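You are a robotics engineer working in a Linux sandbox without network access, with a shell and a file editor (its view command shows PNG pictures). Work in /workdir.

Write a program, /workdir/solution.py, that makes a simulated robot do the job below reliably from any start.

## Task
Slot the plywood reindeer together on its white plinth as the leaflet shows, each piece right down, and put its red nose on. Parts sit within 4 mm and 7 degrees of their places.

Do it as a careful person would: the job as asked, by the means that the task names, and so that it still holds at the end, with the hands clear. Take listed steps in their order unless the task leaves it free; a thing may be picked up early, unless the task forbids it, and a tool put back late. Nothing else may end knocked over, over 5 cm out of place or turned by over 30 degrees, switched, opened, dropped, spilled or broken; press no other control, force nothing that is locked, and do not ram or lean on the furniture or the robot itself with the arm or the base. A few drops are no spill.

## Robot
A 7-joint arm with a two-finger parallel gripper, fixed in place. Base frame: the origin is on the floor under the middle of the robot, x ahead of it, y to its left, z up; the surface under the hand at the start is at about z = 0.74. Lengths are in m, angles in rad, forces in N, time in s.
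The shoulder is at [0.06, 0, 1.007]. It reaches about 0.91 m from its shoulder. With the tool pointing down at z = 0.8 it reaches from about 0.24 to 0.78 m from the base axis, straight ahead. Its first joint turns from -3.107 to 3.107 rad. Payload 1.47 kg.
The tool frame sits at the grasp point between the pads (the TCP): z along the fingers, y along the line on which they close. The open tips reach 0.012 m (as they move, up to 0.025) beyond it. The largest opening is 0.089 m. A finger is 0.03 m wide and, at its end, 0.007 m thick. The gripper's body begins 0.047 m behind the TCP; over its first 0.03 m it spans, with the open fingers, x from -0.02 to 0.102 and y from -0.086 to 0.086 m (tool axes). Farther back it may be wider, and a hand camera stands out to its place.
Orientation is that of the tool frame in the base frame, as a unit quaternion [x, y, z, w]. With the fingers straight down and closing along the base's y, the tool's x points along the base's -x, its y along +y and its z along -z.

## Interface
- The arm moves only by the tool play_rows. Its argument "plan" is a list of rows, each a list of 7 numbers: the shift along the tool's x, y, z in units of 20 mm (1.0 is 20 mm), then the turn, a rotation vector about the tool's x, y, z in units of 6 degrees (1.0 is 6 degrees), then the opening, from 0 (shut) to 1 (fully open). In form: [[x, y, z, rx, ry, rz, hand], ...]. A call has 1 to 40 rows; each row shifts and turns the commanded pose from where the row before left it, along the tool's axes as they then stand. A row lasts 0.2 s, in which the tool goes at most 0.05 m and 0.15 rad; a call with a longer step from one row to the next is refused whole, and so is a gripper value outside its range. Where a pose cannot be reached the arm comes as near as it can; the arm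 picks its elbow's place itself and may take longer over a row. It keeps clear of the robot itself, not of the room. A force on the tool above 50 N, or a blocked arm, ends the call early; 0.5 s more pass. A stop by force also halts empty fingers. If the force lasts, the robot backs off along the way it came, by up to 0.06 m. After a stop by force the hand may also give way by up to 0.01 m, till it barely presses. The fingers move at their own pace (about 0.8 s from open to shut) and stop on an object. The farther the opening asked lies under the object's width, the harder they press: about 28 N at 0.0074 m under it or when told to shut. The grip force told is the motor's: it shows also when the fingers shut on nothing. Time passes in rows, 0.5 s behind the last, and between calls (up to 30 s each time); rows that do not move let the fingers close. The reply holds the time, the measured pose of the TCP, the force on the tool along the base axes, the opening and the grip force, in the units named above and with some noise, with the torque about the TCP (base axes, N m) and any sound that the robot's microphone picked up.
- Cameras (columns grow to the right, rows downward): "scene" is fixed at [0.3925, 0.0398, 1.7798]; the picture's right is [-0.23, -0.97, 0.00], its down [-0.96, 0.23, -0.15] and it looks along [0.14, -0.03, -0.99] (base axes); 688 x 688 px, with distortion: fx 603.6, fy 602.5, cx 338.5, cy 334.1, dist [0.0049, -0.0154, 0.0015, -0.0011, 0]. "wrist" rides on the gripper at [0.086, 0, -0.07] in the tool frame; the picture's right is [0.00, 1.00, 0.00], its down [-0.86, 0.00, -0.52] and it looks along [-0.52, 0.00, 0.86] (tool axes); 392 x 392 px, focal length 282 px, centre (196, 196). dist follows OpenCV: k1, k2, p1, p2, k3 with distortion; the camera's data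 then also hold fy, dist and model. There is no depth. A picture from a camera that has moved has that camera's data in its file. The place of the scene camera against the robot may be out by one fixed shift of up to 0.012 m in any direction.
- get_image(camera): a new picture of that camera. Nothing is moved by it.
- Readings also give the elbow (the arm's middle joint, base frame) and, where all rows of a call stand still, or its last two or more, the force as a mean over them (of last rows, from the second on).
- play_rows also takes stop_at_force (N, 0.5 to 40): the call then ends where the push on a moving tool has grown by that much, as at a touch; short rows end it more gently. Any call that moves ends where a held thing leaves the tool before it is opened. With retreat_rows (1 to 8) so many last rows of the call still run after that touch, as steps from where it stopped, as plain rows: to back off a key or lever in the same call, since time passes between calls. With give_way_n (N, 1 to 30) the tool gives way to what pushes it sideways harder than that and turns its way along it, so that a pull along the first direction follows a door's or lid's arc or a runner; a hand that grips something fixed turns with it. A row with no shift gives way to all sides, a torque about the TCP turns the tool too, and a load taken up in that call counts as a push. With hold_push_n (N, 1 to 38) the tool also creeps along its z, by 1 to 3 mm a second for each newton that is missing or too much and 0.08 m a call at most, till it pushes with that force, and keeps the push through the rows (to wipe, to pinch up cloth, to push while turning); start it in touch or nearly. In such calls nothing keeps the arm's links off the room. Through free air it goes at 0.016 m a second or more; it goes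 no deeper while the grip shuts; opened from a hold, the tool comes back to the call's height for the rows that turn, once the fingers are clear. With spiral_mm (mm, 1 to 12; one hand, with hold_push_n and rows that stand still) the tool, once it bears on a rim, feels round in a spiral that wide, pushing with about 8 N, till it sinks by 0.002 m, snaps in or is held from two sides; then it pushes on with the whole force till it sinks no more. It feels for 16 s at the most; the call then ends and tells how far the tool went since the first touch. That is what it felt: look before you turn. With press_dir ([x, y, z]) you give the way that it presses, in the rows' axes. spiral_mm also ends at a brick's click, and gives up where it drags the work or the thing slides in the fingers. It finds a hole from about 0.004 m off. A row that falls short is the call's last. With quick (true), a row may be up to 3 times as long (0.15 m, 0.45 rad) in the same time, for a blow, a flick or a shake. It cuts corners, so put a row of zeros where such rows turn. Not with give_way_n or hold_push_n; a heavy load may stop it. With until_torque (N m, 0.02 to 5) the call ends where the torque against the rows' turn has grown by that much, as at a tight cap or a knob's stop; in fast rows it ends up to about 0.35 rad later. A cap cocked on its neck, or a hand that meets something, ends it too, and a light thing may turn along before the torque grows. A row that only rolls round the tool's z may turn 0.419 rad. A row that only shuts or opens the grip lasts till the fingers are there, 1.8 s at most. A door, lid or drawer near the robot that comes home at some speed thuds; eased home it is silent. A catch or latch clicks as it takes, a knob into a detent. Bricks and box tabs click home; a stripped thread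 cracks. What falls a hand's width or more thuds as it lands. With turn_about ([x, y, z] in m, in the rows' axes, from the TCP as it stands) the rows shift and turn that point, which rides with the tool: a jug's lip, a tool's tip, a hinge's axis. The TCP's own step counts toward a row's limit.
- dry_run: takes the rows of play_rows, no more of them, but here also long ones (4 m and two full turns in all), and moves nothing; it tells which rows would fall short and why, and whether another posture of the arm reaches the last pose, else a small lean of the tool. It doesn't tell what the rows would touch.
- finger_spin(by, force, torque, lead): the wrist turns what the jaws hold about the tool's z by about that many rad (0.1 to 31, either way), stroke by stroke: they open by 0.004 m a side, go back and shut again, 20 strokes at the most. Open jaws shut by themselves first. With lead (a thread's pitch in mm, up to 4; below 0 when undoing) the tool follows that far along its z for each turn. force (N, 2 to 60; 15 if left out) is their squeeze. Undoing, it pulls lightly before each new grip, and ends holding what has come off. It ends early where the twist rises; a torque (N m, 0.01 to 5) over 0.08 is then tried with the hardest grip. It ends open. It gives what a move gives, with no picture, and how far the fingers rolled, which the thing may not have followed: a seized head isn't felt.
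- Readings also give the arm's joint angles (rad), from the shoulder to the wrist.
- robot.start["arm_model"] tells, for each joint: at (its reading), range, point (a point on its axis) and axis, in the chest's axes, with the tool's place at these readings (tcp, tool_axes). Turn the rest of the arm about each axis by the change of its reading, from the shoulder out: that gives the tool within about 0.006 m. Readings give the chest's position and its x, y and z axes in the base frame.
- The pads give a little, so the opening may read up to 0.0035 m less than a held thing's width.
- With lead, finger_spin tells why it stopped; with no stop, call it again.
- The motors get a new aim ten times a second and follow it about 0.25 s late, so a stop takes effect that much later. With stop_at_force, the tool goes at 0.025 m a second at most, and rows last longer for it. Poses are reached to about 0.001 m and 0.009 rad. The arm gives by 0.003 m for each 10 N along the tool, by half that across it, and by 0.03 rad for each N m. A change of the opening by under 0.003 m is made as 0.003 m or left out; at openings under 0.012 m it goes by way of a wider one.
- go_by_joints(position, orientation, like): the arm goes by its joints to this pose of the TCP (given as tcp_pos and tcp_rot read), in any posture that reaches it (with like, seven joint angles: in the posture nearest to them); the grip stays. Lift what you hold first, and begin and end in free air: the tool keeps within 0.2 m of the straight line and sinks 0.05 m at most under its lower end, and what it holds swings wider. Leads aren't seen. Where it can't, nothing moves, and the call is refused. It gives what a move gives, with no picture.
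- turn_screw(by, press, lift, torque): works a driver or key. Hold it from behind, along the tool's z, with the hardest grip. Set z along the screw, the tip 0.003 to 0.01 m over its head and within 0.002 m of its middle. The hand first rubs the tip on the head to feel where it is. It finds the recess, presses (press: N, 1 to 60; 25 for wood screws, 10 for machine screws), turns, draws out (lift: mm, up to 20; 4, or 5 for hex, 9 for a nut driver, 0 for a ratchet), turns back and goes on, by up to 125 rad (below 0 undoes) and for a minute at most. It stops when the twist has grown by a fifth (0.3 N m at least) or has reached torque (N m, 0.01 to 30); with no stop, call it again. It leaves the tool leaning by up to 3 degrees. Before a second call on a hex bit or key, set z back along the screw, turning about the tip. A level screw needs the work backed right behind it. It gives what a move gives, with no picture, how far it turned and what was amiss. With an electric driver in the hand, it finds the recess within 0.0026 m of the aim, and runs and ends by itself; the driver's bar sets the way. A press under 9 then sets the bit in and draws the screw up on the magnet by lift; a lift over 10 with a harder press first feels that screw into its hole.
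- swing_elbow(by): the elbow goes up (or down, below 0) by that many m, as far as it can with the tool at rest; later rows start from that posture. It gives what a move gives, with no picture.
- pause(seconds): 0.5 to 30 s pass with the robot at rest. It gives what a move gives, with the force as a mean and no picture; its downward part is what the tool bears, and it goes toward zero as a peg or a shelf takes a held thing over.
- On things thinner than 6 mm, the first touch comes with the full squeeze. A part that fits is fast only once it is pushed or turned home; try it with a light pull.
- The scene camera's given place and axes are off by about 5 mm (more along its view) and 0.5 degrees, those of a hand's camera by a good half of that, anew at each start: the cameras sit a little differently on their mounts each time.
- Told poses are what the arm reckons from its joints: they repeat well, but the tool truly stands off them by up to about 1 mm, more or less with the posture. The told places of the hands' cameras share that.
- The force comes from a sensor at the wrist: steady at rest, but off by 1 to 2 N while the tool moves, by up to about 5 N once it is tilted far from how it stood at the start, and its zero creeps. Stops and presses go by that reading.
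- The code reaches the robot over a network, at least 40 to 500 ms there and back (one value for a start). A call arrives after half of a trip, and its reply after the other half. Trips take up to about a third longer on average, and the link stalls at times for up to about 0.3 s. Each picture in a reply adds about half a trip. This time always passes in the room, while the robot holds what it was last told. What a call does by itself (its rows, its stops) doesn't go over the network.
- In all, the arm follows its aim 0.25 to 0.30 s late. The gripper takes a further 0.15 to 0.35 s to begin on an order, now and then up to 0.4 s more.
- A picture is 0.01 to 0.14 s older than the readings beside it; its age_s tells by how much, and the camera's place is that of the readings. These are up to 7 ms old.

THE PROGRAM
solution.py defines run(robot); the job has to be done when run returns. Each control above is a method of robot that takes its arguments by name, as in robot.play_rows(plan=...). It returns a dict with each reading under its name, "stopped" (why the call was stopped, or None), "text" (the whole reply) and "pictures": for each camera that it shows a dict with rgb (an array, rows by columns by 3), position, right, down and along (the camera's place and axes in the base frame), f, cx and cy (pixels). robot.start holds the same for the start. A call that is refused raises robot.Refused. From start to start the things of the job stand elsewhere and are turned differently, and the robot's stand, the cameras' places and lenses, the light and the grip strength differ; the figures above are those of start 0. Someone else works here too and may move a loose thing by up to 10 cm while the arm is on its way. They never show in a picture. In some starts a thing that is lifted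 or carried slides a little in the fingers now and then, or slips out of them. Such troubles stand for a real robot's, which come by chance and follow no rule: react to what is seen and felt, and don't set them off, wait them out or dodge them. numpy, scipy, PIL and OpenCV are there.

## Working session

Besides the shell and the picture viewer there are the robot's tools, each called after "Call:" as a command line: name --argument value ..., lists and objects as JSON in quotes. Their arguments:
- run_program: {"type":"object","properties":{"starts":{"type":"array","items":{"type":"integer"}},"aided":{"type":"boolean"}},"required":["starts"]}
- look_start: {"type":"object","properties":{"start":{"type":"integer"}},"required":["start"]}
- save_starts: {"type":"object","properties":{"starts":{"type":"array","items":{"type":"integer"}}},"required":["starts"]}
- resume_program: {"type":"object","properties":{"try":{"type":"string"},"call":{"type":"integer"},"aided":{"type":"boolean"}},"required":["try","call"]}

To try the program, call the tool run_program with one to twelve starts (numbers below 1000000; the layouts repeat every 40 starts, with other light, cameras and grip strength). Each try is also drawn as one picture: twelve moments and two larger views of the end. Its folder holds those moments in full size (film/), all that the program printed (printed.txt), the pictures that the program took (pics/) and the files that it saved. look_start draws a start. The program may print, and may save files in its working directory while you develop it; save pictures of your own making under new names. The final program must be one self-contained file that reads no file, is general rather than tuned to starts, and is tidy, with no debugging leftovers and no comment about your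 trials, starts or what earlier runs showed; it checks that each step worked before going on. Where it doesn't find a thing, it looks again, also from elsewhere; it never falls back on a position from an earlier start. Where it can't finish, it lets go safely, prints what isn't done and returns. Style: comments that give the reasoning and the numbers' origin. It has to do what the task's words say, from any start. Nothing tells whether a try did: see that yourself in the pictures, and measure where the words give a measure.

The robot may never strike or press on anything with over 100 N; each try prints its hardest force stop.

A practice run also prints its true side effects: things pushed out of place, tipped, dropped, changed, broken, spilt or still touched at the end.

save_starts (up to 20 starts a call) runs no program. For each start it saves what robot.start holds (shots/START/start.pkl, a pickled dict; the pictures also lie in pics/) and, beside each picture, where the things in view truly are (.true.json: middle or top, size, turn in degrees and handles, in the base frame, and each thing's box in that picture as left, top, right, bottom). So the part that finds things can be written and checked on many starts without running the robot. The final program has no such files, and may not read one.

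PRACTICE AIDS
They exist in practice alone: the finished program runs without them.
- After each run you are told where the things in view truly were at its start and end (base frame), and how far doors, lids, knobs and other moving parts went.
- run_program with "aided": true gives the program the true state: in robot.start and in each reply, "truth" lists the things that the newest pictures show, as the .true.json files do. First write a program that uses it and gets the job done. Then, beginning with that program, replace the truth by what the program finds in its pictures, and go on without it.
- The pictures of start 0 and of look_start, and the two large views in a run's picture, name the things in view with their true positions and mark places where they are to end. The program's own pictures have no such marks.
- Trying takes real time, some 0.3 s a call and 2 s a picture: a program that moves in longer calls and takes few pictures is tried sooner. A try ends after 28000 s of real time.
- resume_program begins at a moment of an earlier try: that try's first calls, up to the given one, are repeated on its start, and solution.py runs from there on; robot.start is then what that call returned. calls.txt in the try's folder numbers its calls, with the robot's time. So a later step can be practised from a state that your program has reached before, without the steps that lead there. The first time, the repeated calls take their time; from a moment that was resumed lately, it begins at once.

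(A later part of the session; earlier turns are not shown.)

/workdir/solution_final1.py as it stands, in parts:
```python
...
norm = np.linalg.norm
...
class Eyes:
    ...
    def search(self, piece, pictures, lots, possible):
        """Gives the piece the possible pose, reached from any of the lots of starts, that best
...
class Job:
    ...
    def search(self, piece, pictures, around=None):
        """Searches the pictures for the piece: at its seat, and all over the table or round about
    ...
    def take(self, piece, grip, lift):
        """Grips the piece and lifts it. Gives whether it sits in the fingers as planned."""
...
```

```bash
cd /workdir && cat src/c_vision.py
```

```text
# --------------------------------------------------------------------------------------------------
# Seeing
# --------------------------------------------------------------------------------------------------

# The wrist camera in the tool frame, as given; its axes are the picture's right, down and along.
MOUNT = pose((86, 0, -70), y=-31.1, z=90)
MOUNT_ERROR = [2, 2, 4, 0.2, 0.2, 0.2]  # how far it may truly be off that, along and about its axes
ARM_ERROR = 0.5  # the tool stands off its told place by up to 1 mm
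BOARD_HUE = np.array([0.22, 0.48])
NEUTRAL = 0.375  # a share of a colour that speaks neither for it nor against it
SQUARE = np.ones((3, 3), np.uint8)


def hues(rgb):
    """log R/G and log G/B, which shade leaves nearly alone."""
    return -np.diff(np.log(rgb + 6), axis=-1)


def grain(rgb):
    """The steps that grain alone makes: about 3 grey levels in the dark and 3 % in the light."""
    return 3 + 0.03 * rgb.max(-1)


def glare(rgb):
    """How surely a pixel is overexposed (0 to 1)."""
    return ramp(rgb[..., :2].min(-1), 235, 250)


def colour_share(rgb, colour, white):
    """For each pixel, how surely it has the kit's colour of that name (0 to 1). Counted from
    white, the hues are: board (0.22, 0.48), brown (0.6, 0.63), red (1.5, 0), cream (0.07, 0.24)."""
    a, b = np.moveaxis(hues(rgb) - white, -1, 0)
    light = rgb.max(-1)
    redness = a - 0.45 * np.maximum(b, 0.15)  # nil for the board, in light as in shade
    if colour == "brown":
        return ramp(redness, 0.10, 0.20) * ramp(a - b, 0.55, 0.35) * ramp(light, 16, 28)
    if colour == "red":
        return ramp(a - np.maximum(b, 0), 0.35, 0.55) * ramp(light, 20, 35)
    if colour == "cream":
        yellow = b + min(white[1], 0) * ramp(light, 235, 255)  # overexposure takes a blue cast away
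        yellow = np.maximum(ramp(yellow, 0.07, 0.13), glare(rgb))  # and in the end all colour
        lit = ramp(b, 0.39, 0.32) * ramp(a, 0.21, 0.15)
        shaded = NEUTRAL * ramp(redness, 0.05, 0.0)  # lit by the board, it cannot be told from it
        return yellow * ramp(light, 40, 70) * np.maximum(lit, shaded)
    if colour == "black":
        return ramp(light, 80, 50)
    if colour == "board":
        return ramp(b, 0.22, 0.32) * ramp(redness, 0.25, 0.15) * ramp(light, 30, 50)
    return ramp(np.hypot(a, b), 0.28, 0.18) * ramp(light, 70, 120)


class Picture:
    """A wrist picture, with the pose of the tool and the fingers' opening as it was taken."""

    def __init__(self, raw, tcp, opening):
        self.rgb = raw["rgb"].astype(np.float32)
        self.f, self.centre = raw["f"], np.array([raw["cx"], raw["cy"]]) - 0.5
        # The camera's axes are told more finely than the tool's; its place less steadily.
        axes = Rotation.from_matrix(np.array([raw["right"], raw["down"], raw["along"]]).T)
        self.tool = pose(tcp)
        self.tool[:3, :3] = axes.as_matrix() @ MOUNT[:3, :3].T
        self.fingers = make_fingers(opening)
        self.shares = {}

    @cached_property
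    def steps(self):
        """Per pixel, how plainly an edge passes there (0 to 1)."""
        smooth = cv2.GaussianBlur(self.rgb, (0, 0), 0.7)
        clear = norm(np.dstack(np.gradient(smooth, axis=(0, 1))), axis=2) / grain(smooth)
        return clear / (clear + 2)

    def shifted(self, shift):
        """The same picture, taken as if from a slightly different place."""
        other = copy(self)
        other.tool = pose(shift) @ self.tool
        return other

    def shows(self, pixels, margin=0):
        last = np.array(self.rgb.shape[1::-1]) - 1
        return ((pixels >= margin) & (pixels <= last - margin)).all(-1)


def read(image, pixels, smooth=cv2.INTER_LINEAR):
    """The image's values at a table of pixel positions; nil outside it."""
    if not pixels.size:
        return np.zeros(pixels.shape[:2] + image.shape[2:])
    return cv2.remap(image, pixels.astype(np.float32), None, smooth)


class Eyes:
    """Finds things of known shape in wrist pictures and measures their poses."""

    def __init__(self, board, things):
        self.board, self.things = board, things
        self.mount = MOUNT
        self.white = np.array([0.03, 0.09])  # its hue in middling light, till it is measured
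        self.dice = np.random.default_rng(0)

    def share(self, picture, colour):
        key = colour, tuple(self.white)
        if key not in picture.shares:
            smooth = cv2.GaussianBlur(picture.rgb, (0, 0), 0.6)
            picture.shares[key] = colour_share(smooth, colour, self.white).astype(np.float32)
        return picture.shares[key]

    def eye(self, picture):
        return apply(picture.tool, self.mount[:3, 3])

    def project(self, picture, points):
        p = apply(inv(picture.tool @ self.mount), points)
        return p[..., :2] / np.maximum(p[..., 2:], 1) * picture.f + picture.centre

    def others(self, thing):
        return [other for other in self.things if other.pose is not None and other is not thing]

    def hidden(self, tool, points, things):
        """Which of the points (base frame) lie behind one of the things, with the tool at tool."""
        hidden = np.zeros(len(points), bool)
        for thing in things:
            local = inv(thing.pose_at(tool))
            eye, own = apply(local @ tool, self.mount[:3, 3]), apply(local, points)
            for solid in thing.solids:
                hidden[~hidden] = solid.hides(eye, own[~hidden])
        return hidden

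    def covered(self, picture, things):
        """The pixels that the things cover."""
        mask = np.zeros(picture.rgb.shape[:2], np.uint8)
        for thing in things:
            T = thing.pose_at(picture.tool)
            for solid in thing.solids:
                for polygon in solid.polygons(apply(inv(T), self.eye(picture))):
                    pixels = np.clip(self.project(picture, apply(T, polygon)), -9999, 9999)
                    cv2.fillPoly(mask, [pixels.round().astype(np.int32)], 1)
        return mask

    # Finding, by colour ---------------------------------------------------------------------------

    def on_table(self, picture):
        """The pixels that look down on this table; the wall and the next table are cream too."""
        rows, columns = np.indices(picture.rgb.shape[:2])
        camera = inv(self.board.pose) @ picture.tool @ self.mount
        rays = np.dstack([(np.dstack([columns, rows]) - picture.centre) / picture.f, rows * 0 + 1])
        x, y, z = np.moveaxis(rays @ camera[:3, :3].T, -1, 0)
        length = (camera[2, 3] + BOARD_THICKNESS) / np.maximum(-z, 1e-6)
        return (abs(camera[0, 3] + length * x) < TABLE_END) & (camera[1, 3] + length * y < 300)

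    def evidence(self, thing, picture):
        """Per pixel: up to 1 where it has the thing's colour, -0.6 where not, and 0 where the
        fingers or another piece may hide it, or where something else has that colour too."""
        def outside(*names):
            things = [other for other in others if other.name in names]
            return cv2.dilate(self.covered(picture, things), SQUARE) == 0

        others = [picture.fingers, *self.others(thing)]
        # Where two colours meet, a line of mixed pixels may have the thing's colour: drop it.
        share = cv2.morphologyEx(self.share(picture, thing.colour), cv2.MORPH_OPEN, SQUARE)
        image = (share - NEUTRAL) / (1 - NEUTRAL)
        if thing.colour == "cream":  # racks and paper are nearly as pale, and the plinth glares too
            dazzled = glare(cv2.dilate(picture.rgb, SQUARE)) > 0
            sure = outside("racks", "leaflet") & (outside("plinth") | ~dazzled)
        else:  # a patch that lies wholly within the leaflet may be one of its drawings
            _, patches = cv2.connectedComponents((image > 0).astype(np.uint8))
            sure = np.isin(patches, patches[outside("leaflet")])
        pieces = [other.name for other in others if isinstance(other, Piece)]
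        return np.minimum(image, sure) * outside("fingers", *pieces) * self.on_table(picture)

    def top_view(self, pictures, images, xs, ys, height):
        """The images' mean on a level plane, as a table over xs and ys; 0 where none shows it."""
        points = lattice(xs, ys, [height]).reshape(len(xs), len(ys), 3)
        total = count = 0
        for picture, image in zip(pictures, images):
            pixels = self.project(picture, points)
            free = 1 - self.covered(picture, [picture.fingers]).astype(np.float32)
            total, count = total + read(image * free, pixels), count + read(free, pixels)
        return total / np.maximum(count, 1)

    def find_slab(self, thing, pictures, height):
        """Puts the thing on the level patch of its colour and size that has other colours all
        round it. Its x points to the robot's right, its y away from the robot."""
        cell, (length, width) = 5.0, thing.shapes[0].high / 5.0
        xs, ys = np.arange(150, 1000, cell), np.arange(-700, 700, cell)
        shares = [self.share(picture, thing.colour) for picture in pictures]
        image, best = self.top_view(pictures, shares, xs, ys, height), -np.inf
        offsets = np.arange(-int(1.3 * length) - 5, int(1.3 * length) + 6)
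        grid = lattice(offsets, offsets, [0]).reshape(len(offsets), -1, 3)
        for yaw in np.arange(-180, 0, 2):
            x, y, _ = np.moveaxis(abs(apply(pose(z=-yaw), grid)), -1, 0)
            outside = np.maximum(x - length, y - width)
            inner, ring = outside < 0, (outside >= 0) & (outside < 5)
            match = cv2.filter2D(image, -1, inner / inner.sum() - ring / ring.sum())
            if match.max() > best:
                best, (i, j) = match.max(), np.unravel_index(match.argmax(), match.shape)
                thing.pose = pose((xs[i], ys[j], height), z=yaw)
        return best

    def balance_white(self, pictures):
        """Takes the colour cast from the board, since the white plinth is often overexposed."""
        def bare_board(picture):
            return self.covered(picture, [self.board]) * self.share(picture, "board") > 0.5

        pixels = np.vstack([picture.rgb[bare_board(picture)] for picture in pictures])
        self.white = np.median(hues(pixels), 0) - BOARD_HUE

    def guesses(self, piece, pictures, places):
        """Starts for a search, at those of the places that have the piece's colour in all pictures
        that show them: poses upright, lying flat, on any edge and turned anyhow, each lot with its
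        spread."""
        votes = np.zeros(len(places))
        for picture in pictures:
            wide = cv2.dilate(self.evidence(piece, picture), SQUARE)
            parts = np.array_split(places, len(places) // 30000 + 1)  # remap takes 32767 at most
            seen = np.concatenate([read(wide, self.project(picture, p[None]))[0] for p in parts])
            votes += np.where(seen < 0, 3 * seen, seen)
        if votes.max() < 0.5:
            return []
        chance, count, lots = ramp(votes / votes.max(), 0.3, 1) ** 2, 4000, []
        for tilts, sway in ((np.zeros((count, 3)), 0),
                            (self.dice.choice([-90, 90], (count, 1)) * [1, 0, 0], 0),
                            (self.dice.uniform(-180, 180, (count, 1)) * [0, 1, 0], 12),
                            (Rotation.random(count, self.dice).as_rotvec(degrees=True), 12)):
            middles = self.dice.choice(places, count, p=chance / chance.sum())
            spins = twisted(np.c_[middles, self.dice.uniform(0, 360, (count, 1)) * UP])
            poses = spins @ twisted(np.c_[0 * tilts, tilts]) @ pose(-piece.middle)
            lots.append((poses, np.array([8, 8, 8, sway, sway, 12])))
        return lots if piece.flat else lots[:1]

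    def overlap(self, thing, poses, pictures, images):
        """For each pose, the sum of the images over the pixels that the thing would cover."""
        (points, areas), total = thing.patches, 0
        for picture, image in zip(pictures, images):
            T = inv(picture.tool @ self.mount) @ poses
            p = apply(T, points)
            depth = np.maximum(p[..., 2], 30)
            size = np.maximum(-dot(areas @ np.swapaxes(T[:, :3, :3], 1, 2), p), 0) / depth ** 3
            pixels = p[..., :2] / depth[..., None] * picture.f + picture.centre
            total = total + dot(size, read(image, pixels)) * picture.f ** 2
        return total

    def climb(self, piece, poses, spread, pictures, sharp):
        """Improves the best of the poses by ever smaller random steps about the piece's middle
        (spread: three shifts and three turns), and gives the few that end best."""
        soft = [cv2.GaussianBlur(image, (0, 0), 1.5) for image in sharp]
        scores = self.overlap(piece, poses, pictures, soft)
        rounds = (1, 24, soft), (0.5, 12, soft), (0.25, 6, sharp), (0.12, 3, sharp)
        for scale, count, images in rounds:
            poses = piece.distinct(poses[np.argsort(-scores)[:600]], count)
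            for _ in range(4):
                steps = self.dice.normal(size=(len(poses), 40, 6)) * spread * scale
                steps[:, 0] = 0
                middles = twisted(np.c_[apply(poses, piece.middle), np.zeros((len(poses), 3))])
                trials = middles[:, None] @ twisted(steps) @ (inv(middles) @ poses)[:, None]
                tried = self.overlap(piece, np.vstack(trials), pictures, images).reshape(-1, 40)
                poses, scores = trials[np.arange(len(poses)), tried.argmax(1)], tried.max(1)
        return poses[scores > 0.7 * scores.max()]

    def search(self, piece, pictures, lots, possible):
        """Gives the piece the possible pose, reached from any of the lots of starts, that best
        agrees with the pictures in both colour and edges. Gives the share of edges that agree."""
        sharp = [self.evidence(piece, picture) for picture in pictures]
        results = [(0.0, 0.0, piece.pose)]
        for poses, spread in lots:
            for piece.pose in self.climb(piece, poses, spread, pictures, sharp):
                agreement = self.fit([piece], pictures, 0.4 * spread + 0.5, about=pose(piece.place))
                score = sum((image * self.covered(picture, [piece])).sum()
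                            for picture, image in zip(pictures, sharp))
                if possible(piece):
                    results.append((agreement * score, agreement, piece.pose))
        _, agreement, piece.pose = max(results, key=lambda result: result[0])
        return agreement

    # Measuring, by edges --------------------------------------------------------------------------

    def visible_edges(self, thing, picture):
        """Edge points in the thing's frame, their pixels, the outward normals there, and which of
        them lie on the silhouette."""
        T = thing.pose_at(picture.tool)
        eye = apply(inv(T), self.eye(picture))
        point, out, rim = map(np.concatenate, zip(*(shape.edges(eye) for shape in thing.shapes)))
        pixels, sight = self.project(picture, apply(T, point)), unit(eye - point)
        others = [other for other in (*self.others(thing), picture.fingers) if other is not thing]
        # Both sides of an edge must be in sight, or another thing's edge would be taken for it.
        keep = picture.shows(pixels, 5)
        keep[keep] = ~self.hidden(picture.tool, apply(T, point + 0.8 * out)[keep], [*others, thing])
        keep[keep] = ~self.hidden(picture.tool, apply(T, point - out + 1.5 * sight)[keep], others)
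        point, out, rim, pixels = point[keep], out[keep], rim[keep], pixels[keep]
        along, outward = (self.project(picture, apply(T, point + 0.1 * way)) - pixels
                          for way in (np.cross(out, sight[keep]), out))
        normals = unit(along)[:, ::-1] * [1, -1]
        return point, pixels, normals * np.sign(dot(normals, outward))[:, None], rim

    def find_edges(self, picture, colour, pixels, normals, rim, reach):
        """Looks along each normal, up to reach pixels each way, for a step that has the thing's
        colour on its inner side. Gives its offset, and how much to trust it (0 to 1)."""
        s = np.arange(-reach - 2.5, reach + 2.6, 0.5)
        line = pixels[:, None] + s[:, None] * normals[:, None]
        aside = (normals[:, ::-1] * [1, -1])[:, None]
        rgb = sum(read(picture.rgb, line + k * aside, cv2.INTER_CUBIC) for k in (-1, 0, 1)) / 3
        share = read(self.share(picture, colour), line)
        step = norm(rgb[:, 5:-3] - rgb[:, 3:-5], axis=2)
        before, here, after = step[:, :-2], step[:, 1:-1], step[:, 2:]
        inner, outer, s = share[:, 1:-9], share[:, 9:-1], s[5:-5]
        clear = here / grain(rgb[:, 5:-5])
        trust = clear ** 2 / (clear ** 2 + 4) * (clear > 0.8) * (here >= before) * (here > after)
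        # A silhouette has the colour inside only; a crease, which is less sharp, on both sides.
        silhouette, crease = (0.15 + 0.85 * inner) * (1 - 0.6 * outer), 0.4 * inner * outer
        trust *= np.where(rim[:, None], silhouette, crease)
        rows = np.arange(len(pixels))
        best = (trust * here ** 0.5 * np.exp(-(s / reach) ** 2)).argmax(1)
        a, b, c = before[rows, best], here[rows, best], after[rows, best]
        peak = np.clip((a - c) / np.minimum(2 * (a - 2 * b + c), -1e-6), -0.5, 0.5)
        return s[best] + 0.5 * peak, trust[rows, best]

    def calibrate(self, pictures):
        """The camera sits up to 5 mm off its given place. The open fingers, which stand still in
        all pictures, seem to be off by as much the other way. Gives the share of their edges that
        agree."""
        still = copy(pictures[0])
        still.rgb, still.shares = np.mean([picture.rgb for picture in pictures], 0), {}
        still.fingers, self.mount = make_fingers(OPEN), MOUNT
        agreement = self.fit([still.fingers], [still], MOUNT_ERROR, (24, 12, 5, 2, 2), about=MOUNT)
        self.mount = inv(still.fingers.pose) @ MOUNT
        return agreement

    def fit(self, group, pictures, sigma, reaches=(6, 3, 2), about=None):
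        """Moves the things of the group, as one, till their edges lie on those in the pictures.

        sigma tells how well the pose was known before: three shifts and three turns, in the frame
        about (the first thing's, if left out). Gives the share of the visible silhouette that was
        found in its place."""
        about = group[0].pose if about is None else about
        before = [thing.pose for thing in group]
        # Further unknowns: glare, which moves all edges of a bright thing outward (px), and the
        # arm's own error, which shifts each of several pictures in its own way.
        arm_error = ARM_ERROR if len(pictures) > 1 else 1e-3
        sigma = np.r_[sigma, 0.5, np.full(3 * len(pictures), arm_error)]
        x, agreement = np.zeros(len(sigma)), 0.0

        def misses(x):
            move = about @ twisted(x[:6]) @ inv(about)
            return x[6] * rim + np.concatenate([
                dot(self.project(view, apply(parent @ move, points)) - found, normals)
                for view, parent, points, found, normals in seen])

        for reach in reaches:
            seen, marks = [], []
            for index, shift in enumerate(x[7:].reshape(-1, 3)):
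                view = pictures[index].shifted(-about[:3, :3] @ shift)
                for thing, first in zip(group, before):
                    points, pixels, normals, rim = self.visible_edges(thing, view)
                    offset, trust = self.find_edges(view, thing.colour, pixels, normals, rim, reach)
                    seen.append((view, view.tool if thing.held else np.eye(4), apply(first, points),
                                 pixels + offset[:, None] * normals, normals))
                    marks.append(np.c_[trust, rim, np.full(len(rim), index)])
            if not any(map(len, marks)):
                return 0.0
            trust, rim, source = np.vstack(marks).T
            miss = misses(x)
            slopes = np.stack([(misses(x + 0.01 * e) - miss) / 0.01 for e in np.eye(len(x))[:7]], 1)
            slopes = np.hstack([slopes, *(slopes[:, :3] * (source == index)[:, None]
                                          for index in range(len(pictures)))])
            # An edge is found to 0.2 px, but its neighbours share its error: each counts as 1 px.
            change = np.zeros(len(x))
            for width in np.geomspace(reach, reach / 4, 6):
                weight = trust / (1 + ((miss + slopes @ change) / width) ** 2) ** 2
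                normal = slopes.T @ (weight[:, None] * slopes) + np.diag(sigma ** -2.0)
                change = -np.linalg.solve(normal, slopes.T @ (weight * miss) + x / sigma ** 2)
            x = x + change
            for thing, first in zip(group, before):
                thing.pose = about @ twisted(x[:6]) @ inv(about) @ first
            good = (abs(miss + slopes @ change) < 1.0) & (trust > 0.2)
            agreement = good @ rim / max(rim.sum(), 20)
        return agreement

    def find_slide(self, piece, before, now):
        """How the held piece has slid and turned between the pads from one picture to the other,
        as a pose in the tool frame. A held plate is seen edge on, too thin to be fitted anew; but
        the steps of shade at its corners can be followed."""
        points, pixels, normals, rim = self.visible_edges(piece, before)
        offset, trust = self.find_edges(before, piece.colour, pixels, normals, rim, 3)
        useful = (abs(normals[:, 1]) > 0.5) & (trust > 0.05)  # only edges across the fingers tell
        if not useful.any():
            return np.eye(4)
        points = apply(piece.pose, points[useful])
        found = (pixels + offset[:, None] * normals)[useful]
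        # It is gravity that moves the piece, with the hand as it stood then, now, or in between.
        # After 45 mm even the deepest grip would have lost it.
        turns = spaced(-20, 20, 1) * piece.flat
        fall, blend, turn = lattice(spaced(0, 45, 0.5), (0, 0.5, 1), turns).T
        up = np.outer(blend, now.tool[2, :3]) + np.outer(1 - blend, before.tool[2, :3])
        down, pads = unit(-up * [1, 0, 1]), pose((0, 0, fingertip(PLY) - 10))
        moves = pads @ twisted(np.c_[fall[:, None] * down, np.outer(turn, [0, 1, 0])]) @ inv(pads)
        # A move has to explain the picture clearly better than rest does; all the more so if it
        # is a turn for which the piece's weight has no lever.
        lever = np.cross(piece.place - pads[:3, 3], down)[:, 1] * np.sign(turn)
        doubt = (0.08 * (fall + abs(turn) > 0) + 0.004 * fall
                 + np.where(lever > 6, 0.01, 0.05) * abs(turn))
        flow = (self.project(now, apply(now.tool @ moves, points))
                - self.project(now, apply(now.tool, points)))
        plain = read(before.steps, found[None])[0]
        match = np.minimum(read(now.steps, found + flow), 1.1 * plain) @ plain / (plain @ plain)
        return moves[(match - doubt).argmax()]

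    def flat_score(self, nose, picture, axes):
        """For each axis, how well a flat across it explains the nose's outline. The outline's
        middle and size are fitted anew for each axis, since the flat has biased them."""
        points, pixels, normals, rim = self.visible_edges(nose, picture)
        offset, trust = self.find_edges(picture, nose.colour, pixels, normals, rim, 6)
        sight = self.eye(picture) - nose.place
        cut = NOSE.cut(axes, unit(sight), unit(points - NOSE.centre))
        offset = offset + cut * picture.f / norm(sight)
        terms, miss = np.c_[normals, np.ones(len(rim))], offset - np.median(offset, 1)[:, None]
        for _ in range(3):
            weighted = (trust / (1 + miss ** 2))[:, None] * terms.T
            normal = weighted @ terms + 0.1 * np.eye(3)
            miss = offset - (terms @ np.linalg.solve(normal, weighted @ offset[..., None]))[..., 0]
        return -np.log1p((miss / 0.5) ** 2) @ trust

    def hole_score(self, nose, picture, axes):
        """For each axis, how much darker the place of the hole is than the smooth shading of the
        ball would make it. A hole is at least a third darker; a fifth counts as nothing."""
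        def in_sight(normals):
            points = nose.place + NOSE.radius * normals
            return ~self.hidden(picture.tool, points, [*self.others(nose), picture.fingers])

        def terms(normals):
            return np.c_[normals, normals[:, 2] ** 2, np.ones(len(normals))]

        red, sight = np.log(picture.rgb[..., 0] + 10), unit(self.eye(picture) - nose.place)
        front = all_round(600)
        front = front[(front @ sight > 0.35) & in_sight(front)]
        if len(front) < 20:
            return 0
        light = read(red, self.project(picture, nose.place + NOSE.radius * front[None]))[0]
        weight = np.ones(len(front))
        for _ in range(5):  # highlights and the hole itself get ever less weight
            shading = np.linalg.lstsq(terms(front) * weight[:, None], light * weight, rcond=None)[0]
            weight = 1 / (1 + ((terms(front) @ shading - light) / 0.08) ** 2)
        hole = np.vstack([circle(NOSE.hole, 10), circle(NOSE.hole / 2, 5)]) - NOSE.centre
        seen = read(red, self.project(picture, nose.place + apply(tipped(axes), hole)))
        dark = np.clip((terms(-axes) @ shading)[:, None] - seen, -0.1, 0.6).mean(1)
        return (dark - 0.2) * np.maximum(-axes @ sight - 0.1, 0) * in_sight(-axes)

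    def find_axis(self, nose, pictures):
        """Turns the nose about its centre till it explains the pictures: seen from the side its
        flat cuts the round outline, and from the front its hole is dark. On a level floor it
        either stands on the flat, which spans 36 degrees round the axis, or leans well beyond."""
        axes = all_round(1500)
        axes = np.vstack([UP, axes[angle_between(axes, UP) > 45]])
        centre, score = nose.place, np.zeros(len(axes))
        for picture in pictures:
            nose.pose = pose(centre - NOSE.centre)
            if self.fit([nose], [picture], [1.5, 1.5, 1.5, 0.01, 0.01, 0.01], (4, 2, 2)) > 0.3:
                # A plain flat scores about 20 and a plain hole 0.3; this weighs them alike.
                score += self.flat_score(nose, picture, axes)
                score += 60 * self.hole_score(nose, picture, axes)
        # A small lean is hard to tell from none. In doubt the nose counts as upright; by a margin
        # that varies, so that a wrong guess is not made over and over.
        score[0] += self.dice.uniform(0, 5)
        nose.pose = pose(centre) @ tipped(axes[score.argmax()]) @ pose(-NOSE.centre)
```

```bash
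cd /workdir && sed -n 140,470p runs/039_start140/calls.txt | awk '{printf "%s:%s:%s  ", $1,$2,substr($4,1,5)} NR%10==0{print ""}'; cat runs/039_start140/pics/057_wrist.json | head -40
```

```text
140:272.2:play_  141:272.4:get_i  142:273.2:dry_r  143:276.8:play_  144:277.2:get_i  145:277.6:dry_r  146:286.5:play_  147:288.5:play_  148:288.9:get_i  149:289.6:dry_r  
150:291.4:play_  151:291.8:dry_r  152:297.4:play_  153:297.7:get_i  154:299.2:play_  155:303.9:play_  156:305.5:play_  157:305.7:get_i  158:308.1:play_  159:308.4:get_i  
160:309.0:dry_r  161:314.3:play_  162:316.9:play_  163:317.1:get_i  164:319.1:play_  165:321.5:play_  166:323.3:play_  167:323.6:get_i  168:325.9:play_  169:329.1:play_  
170:331.0:play_  171:331.3:get_i  172:333.4:play_  173:335.7:play_  174:337.6:play_  175:337.8:get_i  176:339.8:play_  177:342.0:play_  178:343.8:play_  179:344.1:get_i  
180:346.8:play_  181:350.2:play_  182:352.0:play_  183:352.3:get_i  184:354.5:play_  185:356.2:play_  186:358.0:play_  187:360.0:play_  188:363.1:go_by  189:364.3:pause  
190:364.6:get_i  191:365.2:get_i  192:365.8:dry_r  193:368.6:play_  194:368.9:get_i  195:370.9:play_  196:373.8:play_  197:375.2:play_  198:377.9:play_  199:380.2:play_  
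200:382.0:go_by  201:383.3:pause  202:385.1:play_  203:387.4:go_by  204:388.8:pause  205:389.1:get_i  206:390.9:go_by  207:392.2:pause  208:392.5:get_i  209:394.3:go_by  
210:395.6:pause  211:395.9:get_i  212:397.9:go_by  213:399.2:pause  214:399.5:get_i  215:401.6:go_by  216:402.9:pause  217:403.2:get_i  218:405.3:go_by  219:406.6:pause  
220:406.9:get_i  221:409.1:go_by  222:410.4:pause  223:416.4:dry_r  224:418.7:play_  225:419.0:get_i  226:419.4:dry_r  227:424.1:play_  228:424.4:get_i  229:428.4:dry_r  
230:430.0:play_  231:430.3:dry_r  232:437.8:play_  233:438.1:get_i  234:439.6:play_  235:442.4:play_  236:444.4:play_  237:444.7:get_i  238:447.1:play_  239:447.4:get_i  
240:448.3:dry_r  241:451.8:play_  242:454.4:go_by  243:455.6:pause  244:455.9:get_i  245:456.8:get_i  246:457.7:dry_r  247:461.7:play_  248:462.0:get_i  249:464.4:play_  
250:467.4:play_  251:468.8:play_  252:471.0:play_  253:473.7:play_  254:475.2:go_by  255:476.5:pause  256:478.1:play_  257:481.0:go_by  258:482.3:pause  259:482.6:get_i  
260:485.3:go_by  261:486.6:pause  262:486.9:get_i  263:489.6:go_by  264:490.8:pause  265:491.1:get_i  266:493.8:go_by  267:495.0:pause  268:495.4:get_i  269:498.0:go_by  
270:499.3:pause  271:499.6:get_i  272:501.3:go_by  273:502.6:pause  274:502.9:get_i  275:506.2:go_by  276:507.5:pause  277:509.1:dry_r  278:512.0:play_  279:512.3:get_i  
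280:512.7:dry_r  281:518.9:play_  282:519.2:get_i  283:520.7:dry_r  284:522.3:play_  285:522.6:dry_r  286:530.2:play_  287:530.5:get_i  288:532.1:play_  289:535.2:play_  
290:537.9:play_  291:539.2:play_  292:542.0:play_  293:545.3:go_by  294:546.5:pause  295:548.5:play_  296:551.6:go_by  297:552.9:pause  298:553.4:get_i  299:556.0:go_by  
300:557.3:pause  301:557.6:get_i  302:560.2:go_by  303:561.5:pause  304:561.8:get_i  305:564.5:go_by  306:565.8:pause  307:566.1:get_i  308:568.8:go_by  309:570.0:pause  
310:570.3:get_i  311:572.4:go_by  312:573.7:pause  313:574.1:get_i  314:576.5:go_by  315:577.8:pause  316:583.3:dry_r  317:586.2:play_  318:586.5:get_i  319:586.9:dry_r  
320:591.5:play_  321:591.8:get_i  322:596.0:dry_r  323:597.7:play_  324:598.0:dry_r  325:602.7:play_  326:603.0:get_i  327:604.5:play_  328:607.5:play_  329:609.7:play_  
330:610.0:get_i  331:612.4:play_  332:612.7:get_i  333:613.7:dry_r  334:622.6:play_  335:622.9:get_i  336:625.3:play_  337:628.3:play_  338:629.7:play_  339:632.0:play_  
340:632.5:dry_r  341:637.9:play_  342:639.5:play_  343:639.8:get_i  344:640.2:dry_r  345:648.1:play_  346:649.9:swing  347:650.1:get_i  348:652.7:play_  349:656.6:go_by  
350:657.9:pause  351:658.3:dry_r  352:660.1:play_  353:660.4:dry_r  354:665.5:play_  355:665.7:get_i  356:667.3:play_  357:670.7:play_  358:672.4:play_  359:672.6:get_i  
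360:675.2:play_  361:675.5:get_i  362:676.1:dry_r  363:683.3:play_  364:685.9:play_  365:686.3:get_i  366:688.0:play_  367:689.8:play_  368:691.8:play_  369:692.1:get_i  
370:694.0:play_  371:695.4:play_  372:697.3:play_  373:697.6:get_i  374:699.3:play_  375:701.1:play_  376:703.0:play_  377:703.3:get_i  378:705.2:play_  379:706.7:play_  
380:708.5:play_  381:708.8:get_i  382:710.5:play_  383:712.5:play_  384:714.4:play_  385:714.6:get_i  386:716.6:play_  387:718.1:play_  388:720.0:play_  389:722.4:play_  
390:725.0:go_by  391:726.3:pause  392:726.6:get_i  393:727.1:get_i  394:727.7:dry_r  395:731.5:play_  396:731.9:get_i  397:733.6:play_  398:734.9:play_  399:736.4:play_  
400:738.6:play_  401:741.1:play_  402:742.6:go_by  403:743.9:pause  404:745.9:play_  405:748.8:go_by  406:750.0:pause  407:750.4:get_i  408:753.1:go_by  409:754.4:pause  
410:754.7:get_i  411:756.7:go_by  412:758.0:pause  413:758.2:get_i  414:760.1:go_by  415:761.4:pause  416:761.7:get_i  417:763.5:go_by  418:764.8:pause  419:765.1:get_i  
420:766.8:go_by  421:768.1:pause  422:768.4:get_i  423:771.0:go_by  424:772.3:pause  425:773.9:dry_r  426:776.7:play_  427:777.0:get_i  428:777.4:dry_r  429:784.2:play_  
430:784.5:get_i  431:787.0:dry_r  432:788.4:play_  433:788.7:get_i  434:789.1:dry_r  435:796.1:play_  436:796.4:get_i  437:796.9:dry_r  438:800.7:play_  439:801.0:get_i  
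440:801.5:dry_r  441:808.3:play_  442:808.6:get_i  443:809.4:dry_r  444:811.4:play_  445:811.7:dry_r  446:814.2:play_  447:814.5:get_i  448:816.1:play_  449:819.5:play_  
450:821.2:play_  451:821.5:get_i  452:823.9:play_  453:824.2:get_i  454:824.7:dry_r  455:831.9:play_  456:834.6:play_  457:835.0:get_i  458:836.7:play_  459:841.3:play_  
460:842.8:play_  461:845.0:play_  462:845.5:dry_r  463:849.2:play_  464:851.3:play_  465:851.6:get_i  466:852.0:dry_r  467:857.5:play_  468:857.7:get_i  469:858.6:dry_r  
470:865.2:play_  {"position": [0.6459, 0.0029, 1.1704], "right": [0.0017, -1.0, 0.0028], "down": [-0.8535, 0.0001, 0.521], "along": [-0.521, -0.0032, -0.8535], "f": 281.5, "cx": 196.0, "cy": 196.0, "age_s": 0.025}
```

```bash
cd /workdir && cat > pc.py <<'EOF'
import cv2,glob,sys,numpy as np
r=sys.argv[1]; cols=int(sys.argv[2]); sc=float(sys.argv[3])
fs=sorted(glob.glob(f'runs/{r}/pics/*_wrist.png'),key=lambda f:int(f.split('/')[-1].split('_')[0]))[1:]
cs=[int(l.split()[0]) for l in open(f'runs/{r}/calls.txt') if 'get_image' in l]
m=dict(zip(cs,fs)); ims=[]
for c in sys.argv[4:]:
    im=cv2.imread(m[int(c)]); im=(255*(im/255)**0.75).astype(np.uint8); im=cv2.resize(im,None,fx=sc,fy=sc,interpolation=cv2.INTER_CUBIC)[::-1,::-1].copy(); cv2.putText(im,'c'+c,(5,20),0,0.6,(0,255,255),2); ims.append(im)
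while len(ims)%cols: ims.append(0*ims[0])
cv2.imwrite('m.png',np.vstack([np.hstack(ims[i:i+cols]) for i in range(0,len(ims),cols)]))
EOF
python3 pc.py 039_start140 5 1 38 40 45 46 49 157 159 163 167 171 175 183 190 194 225 237 239 244 248 287 359 361 365 369 373
```

```text
(no output)
```

View /workdir/m.png

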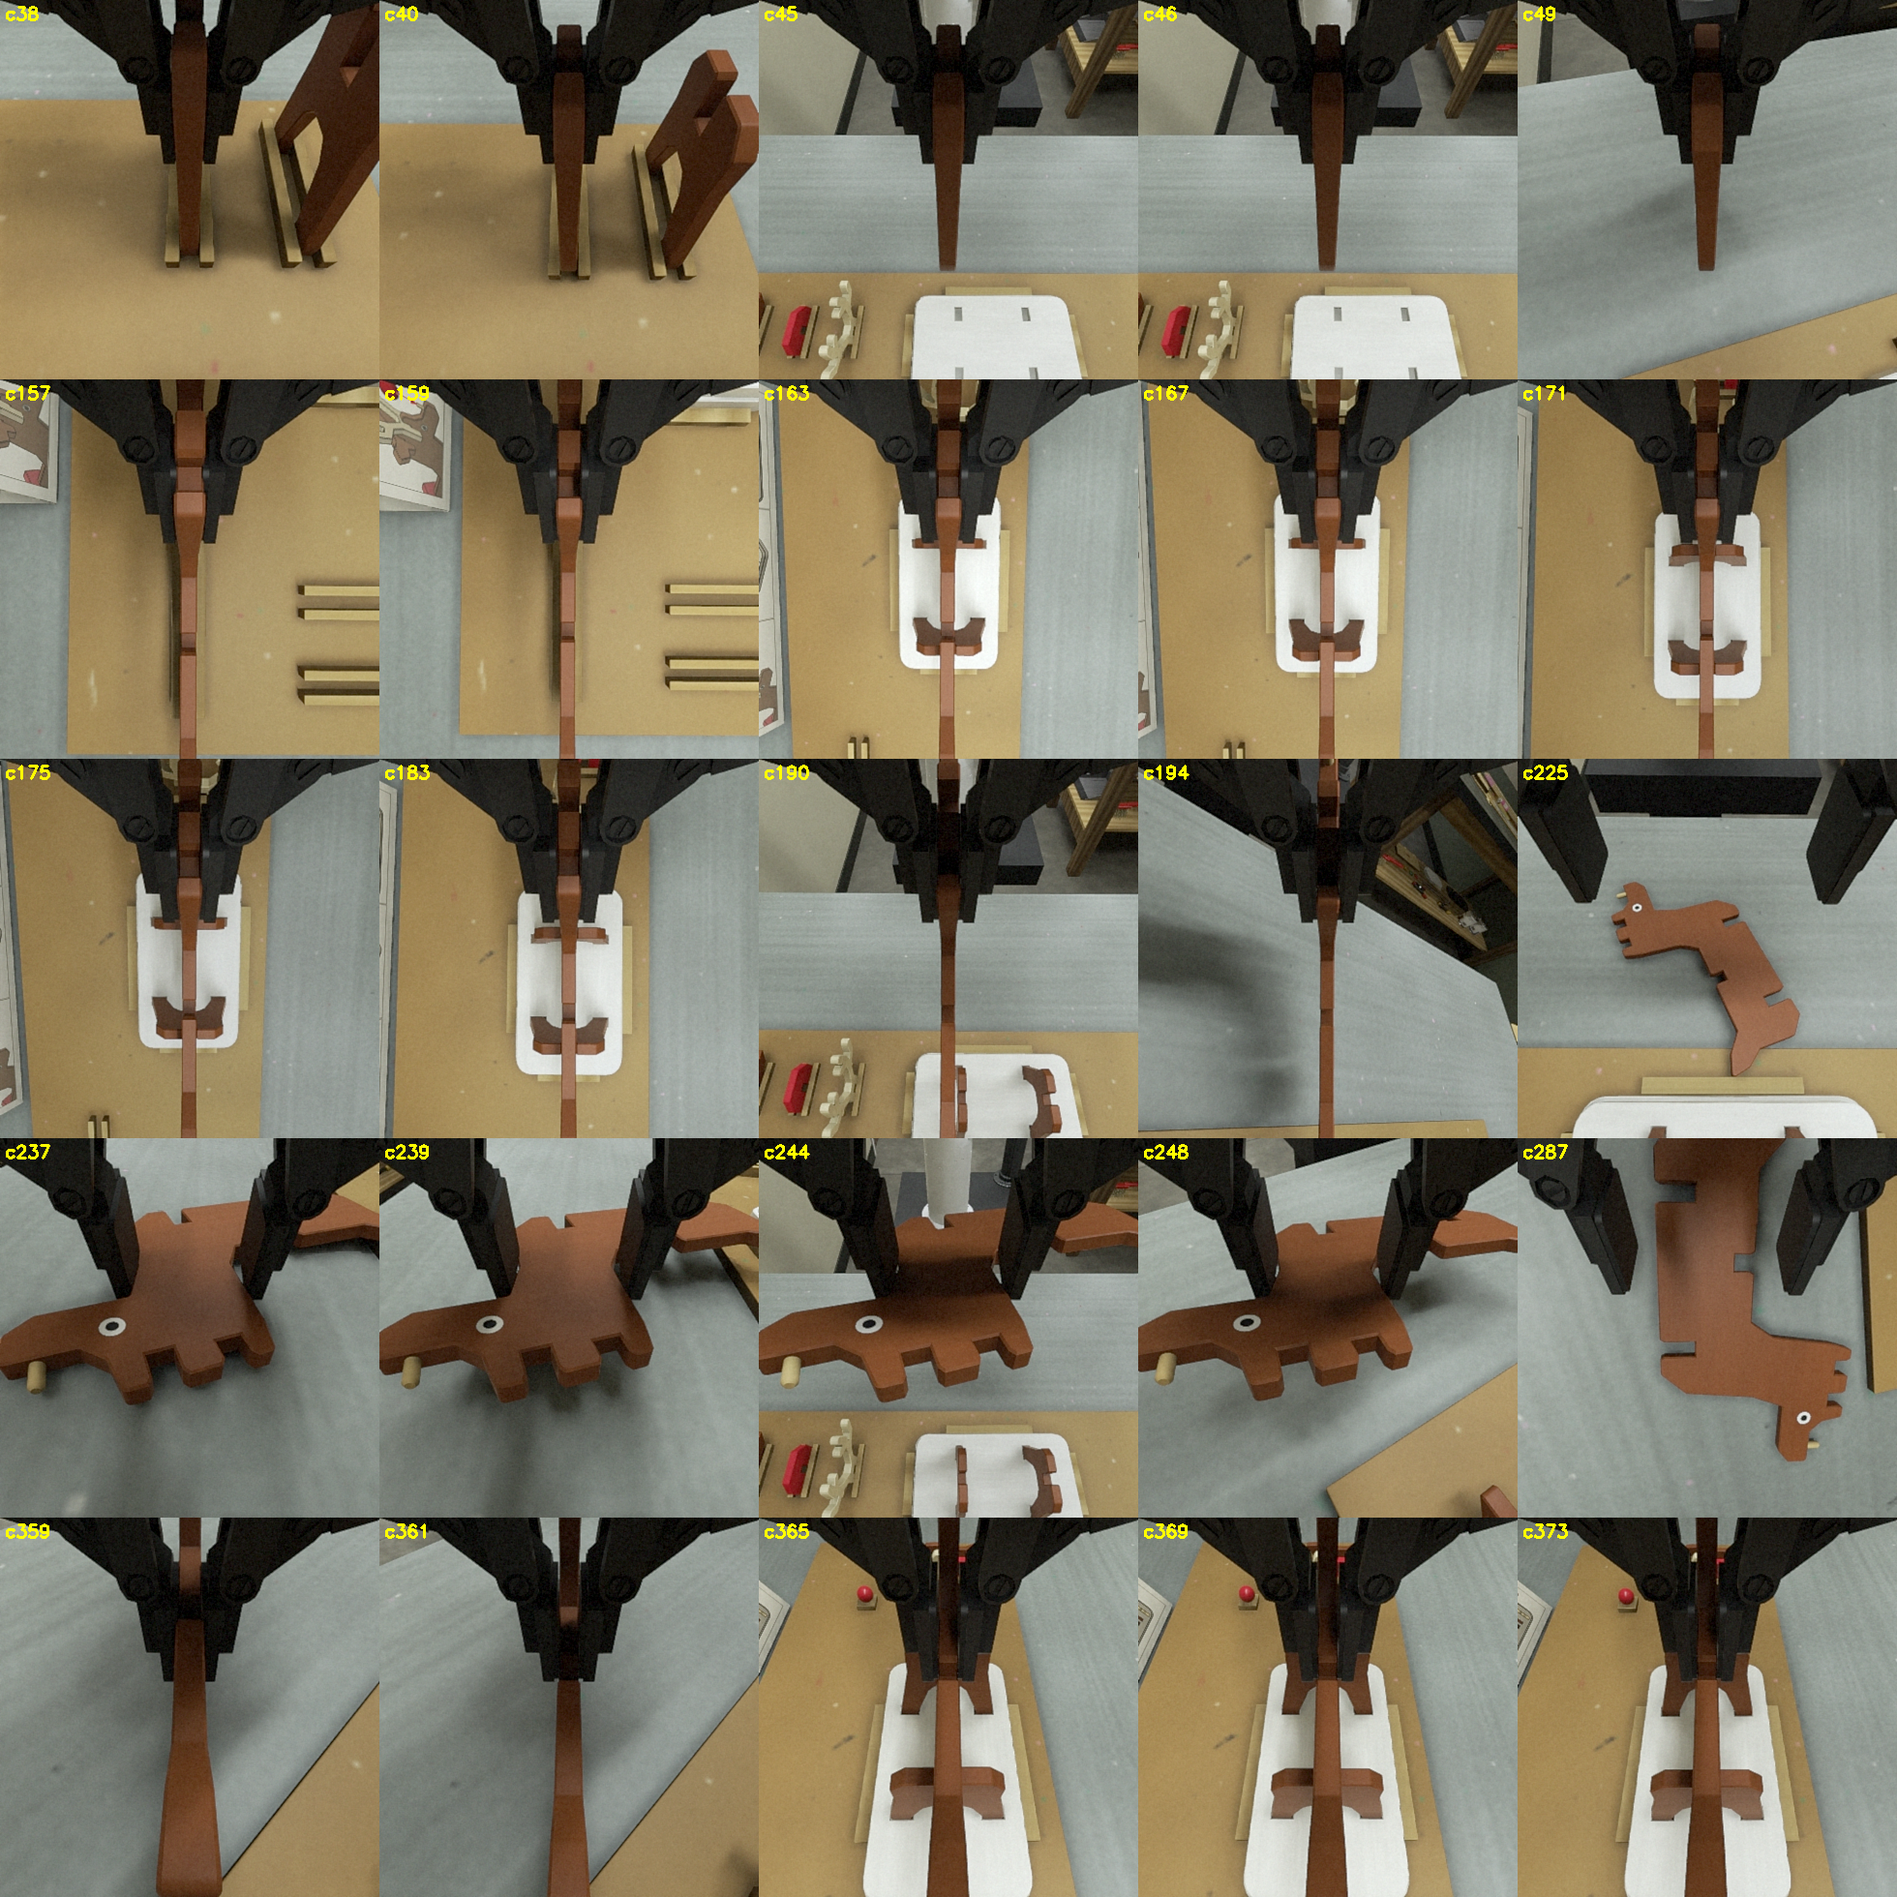

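```bash
cd /workdir && cat > slides.py <<'EOF'
import glob,re,sys,os
import numpy as np
n=0
for f in sorted(glob.glob('runs/0[2-9]*/log.txt')):
    if int(f.split('/')[1][:3])<int(sys.argv[1]): continue
    last=None; seen=False
    for l in open(f):
        if 'take(' in l: seen=0; g=re.search(r'grip\(w(\d+)',l); w=g and g.group(1); n+=1
        m=re.search(r'track\((.*?)\) -> #(\d+) slid\[(.*?)\] \[(.*?)\] .*?tilt([\d.]+) err\[(.*?)\] T:yaw(\S+) tilt(\S+)',l)
        if m:
            s=np.array(m.group(3).split(),float); t=np.array(m.group(4).split(),float); e=np.array(m.group(6).split(),float)
            tt=float(m.group(8)) if m.group(8)!='None' else 0
            if (np.linalg.norm(s)>2 or abs(t).max()>2 or (np.linalg.norm(e)>3 and w=='9' and float(m.group(5))<30)) and seen<2:
                seen+=1; print(f.split('/')[1],m.group(1),'w',w,'#'+m.group(2),'slid',s,'turn',t[1],'| tilt',m.group(5),'true',tt,'err',e)
        if 'RAISED' in l and 'insert' in l: print('    ',l.strip()[:100])
print(n,'takes')
EOF
python3 slides.py 28 | cut -c1-150
```

```text
     293.4 c185 insert RAISED Setback('stopped in row 3: the arm was blocked; the commanded pose is now t
     312.6 c196 insert RAISED Setback('the ears does not go into its slot')
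     604.9 c365 insert RAISED Setback('the nose does not go into its slot')
     219.3 c73  insert RAISED Setback('the front legs does not go into its slot')
     103.3 c52  insert RAISED Slipped('the piece slipped out of the fingers')
     777.4 c502 insert RAISED Setback('cannot get the nose to go in')
     395.8 c197 insert RAISED Setback('cannot get the ears to go in')
606 takes
```

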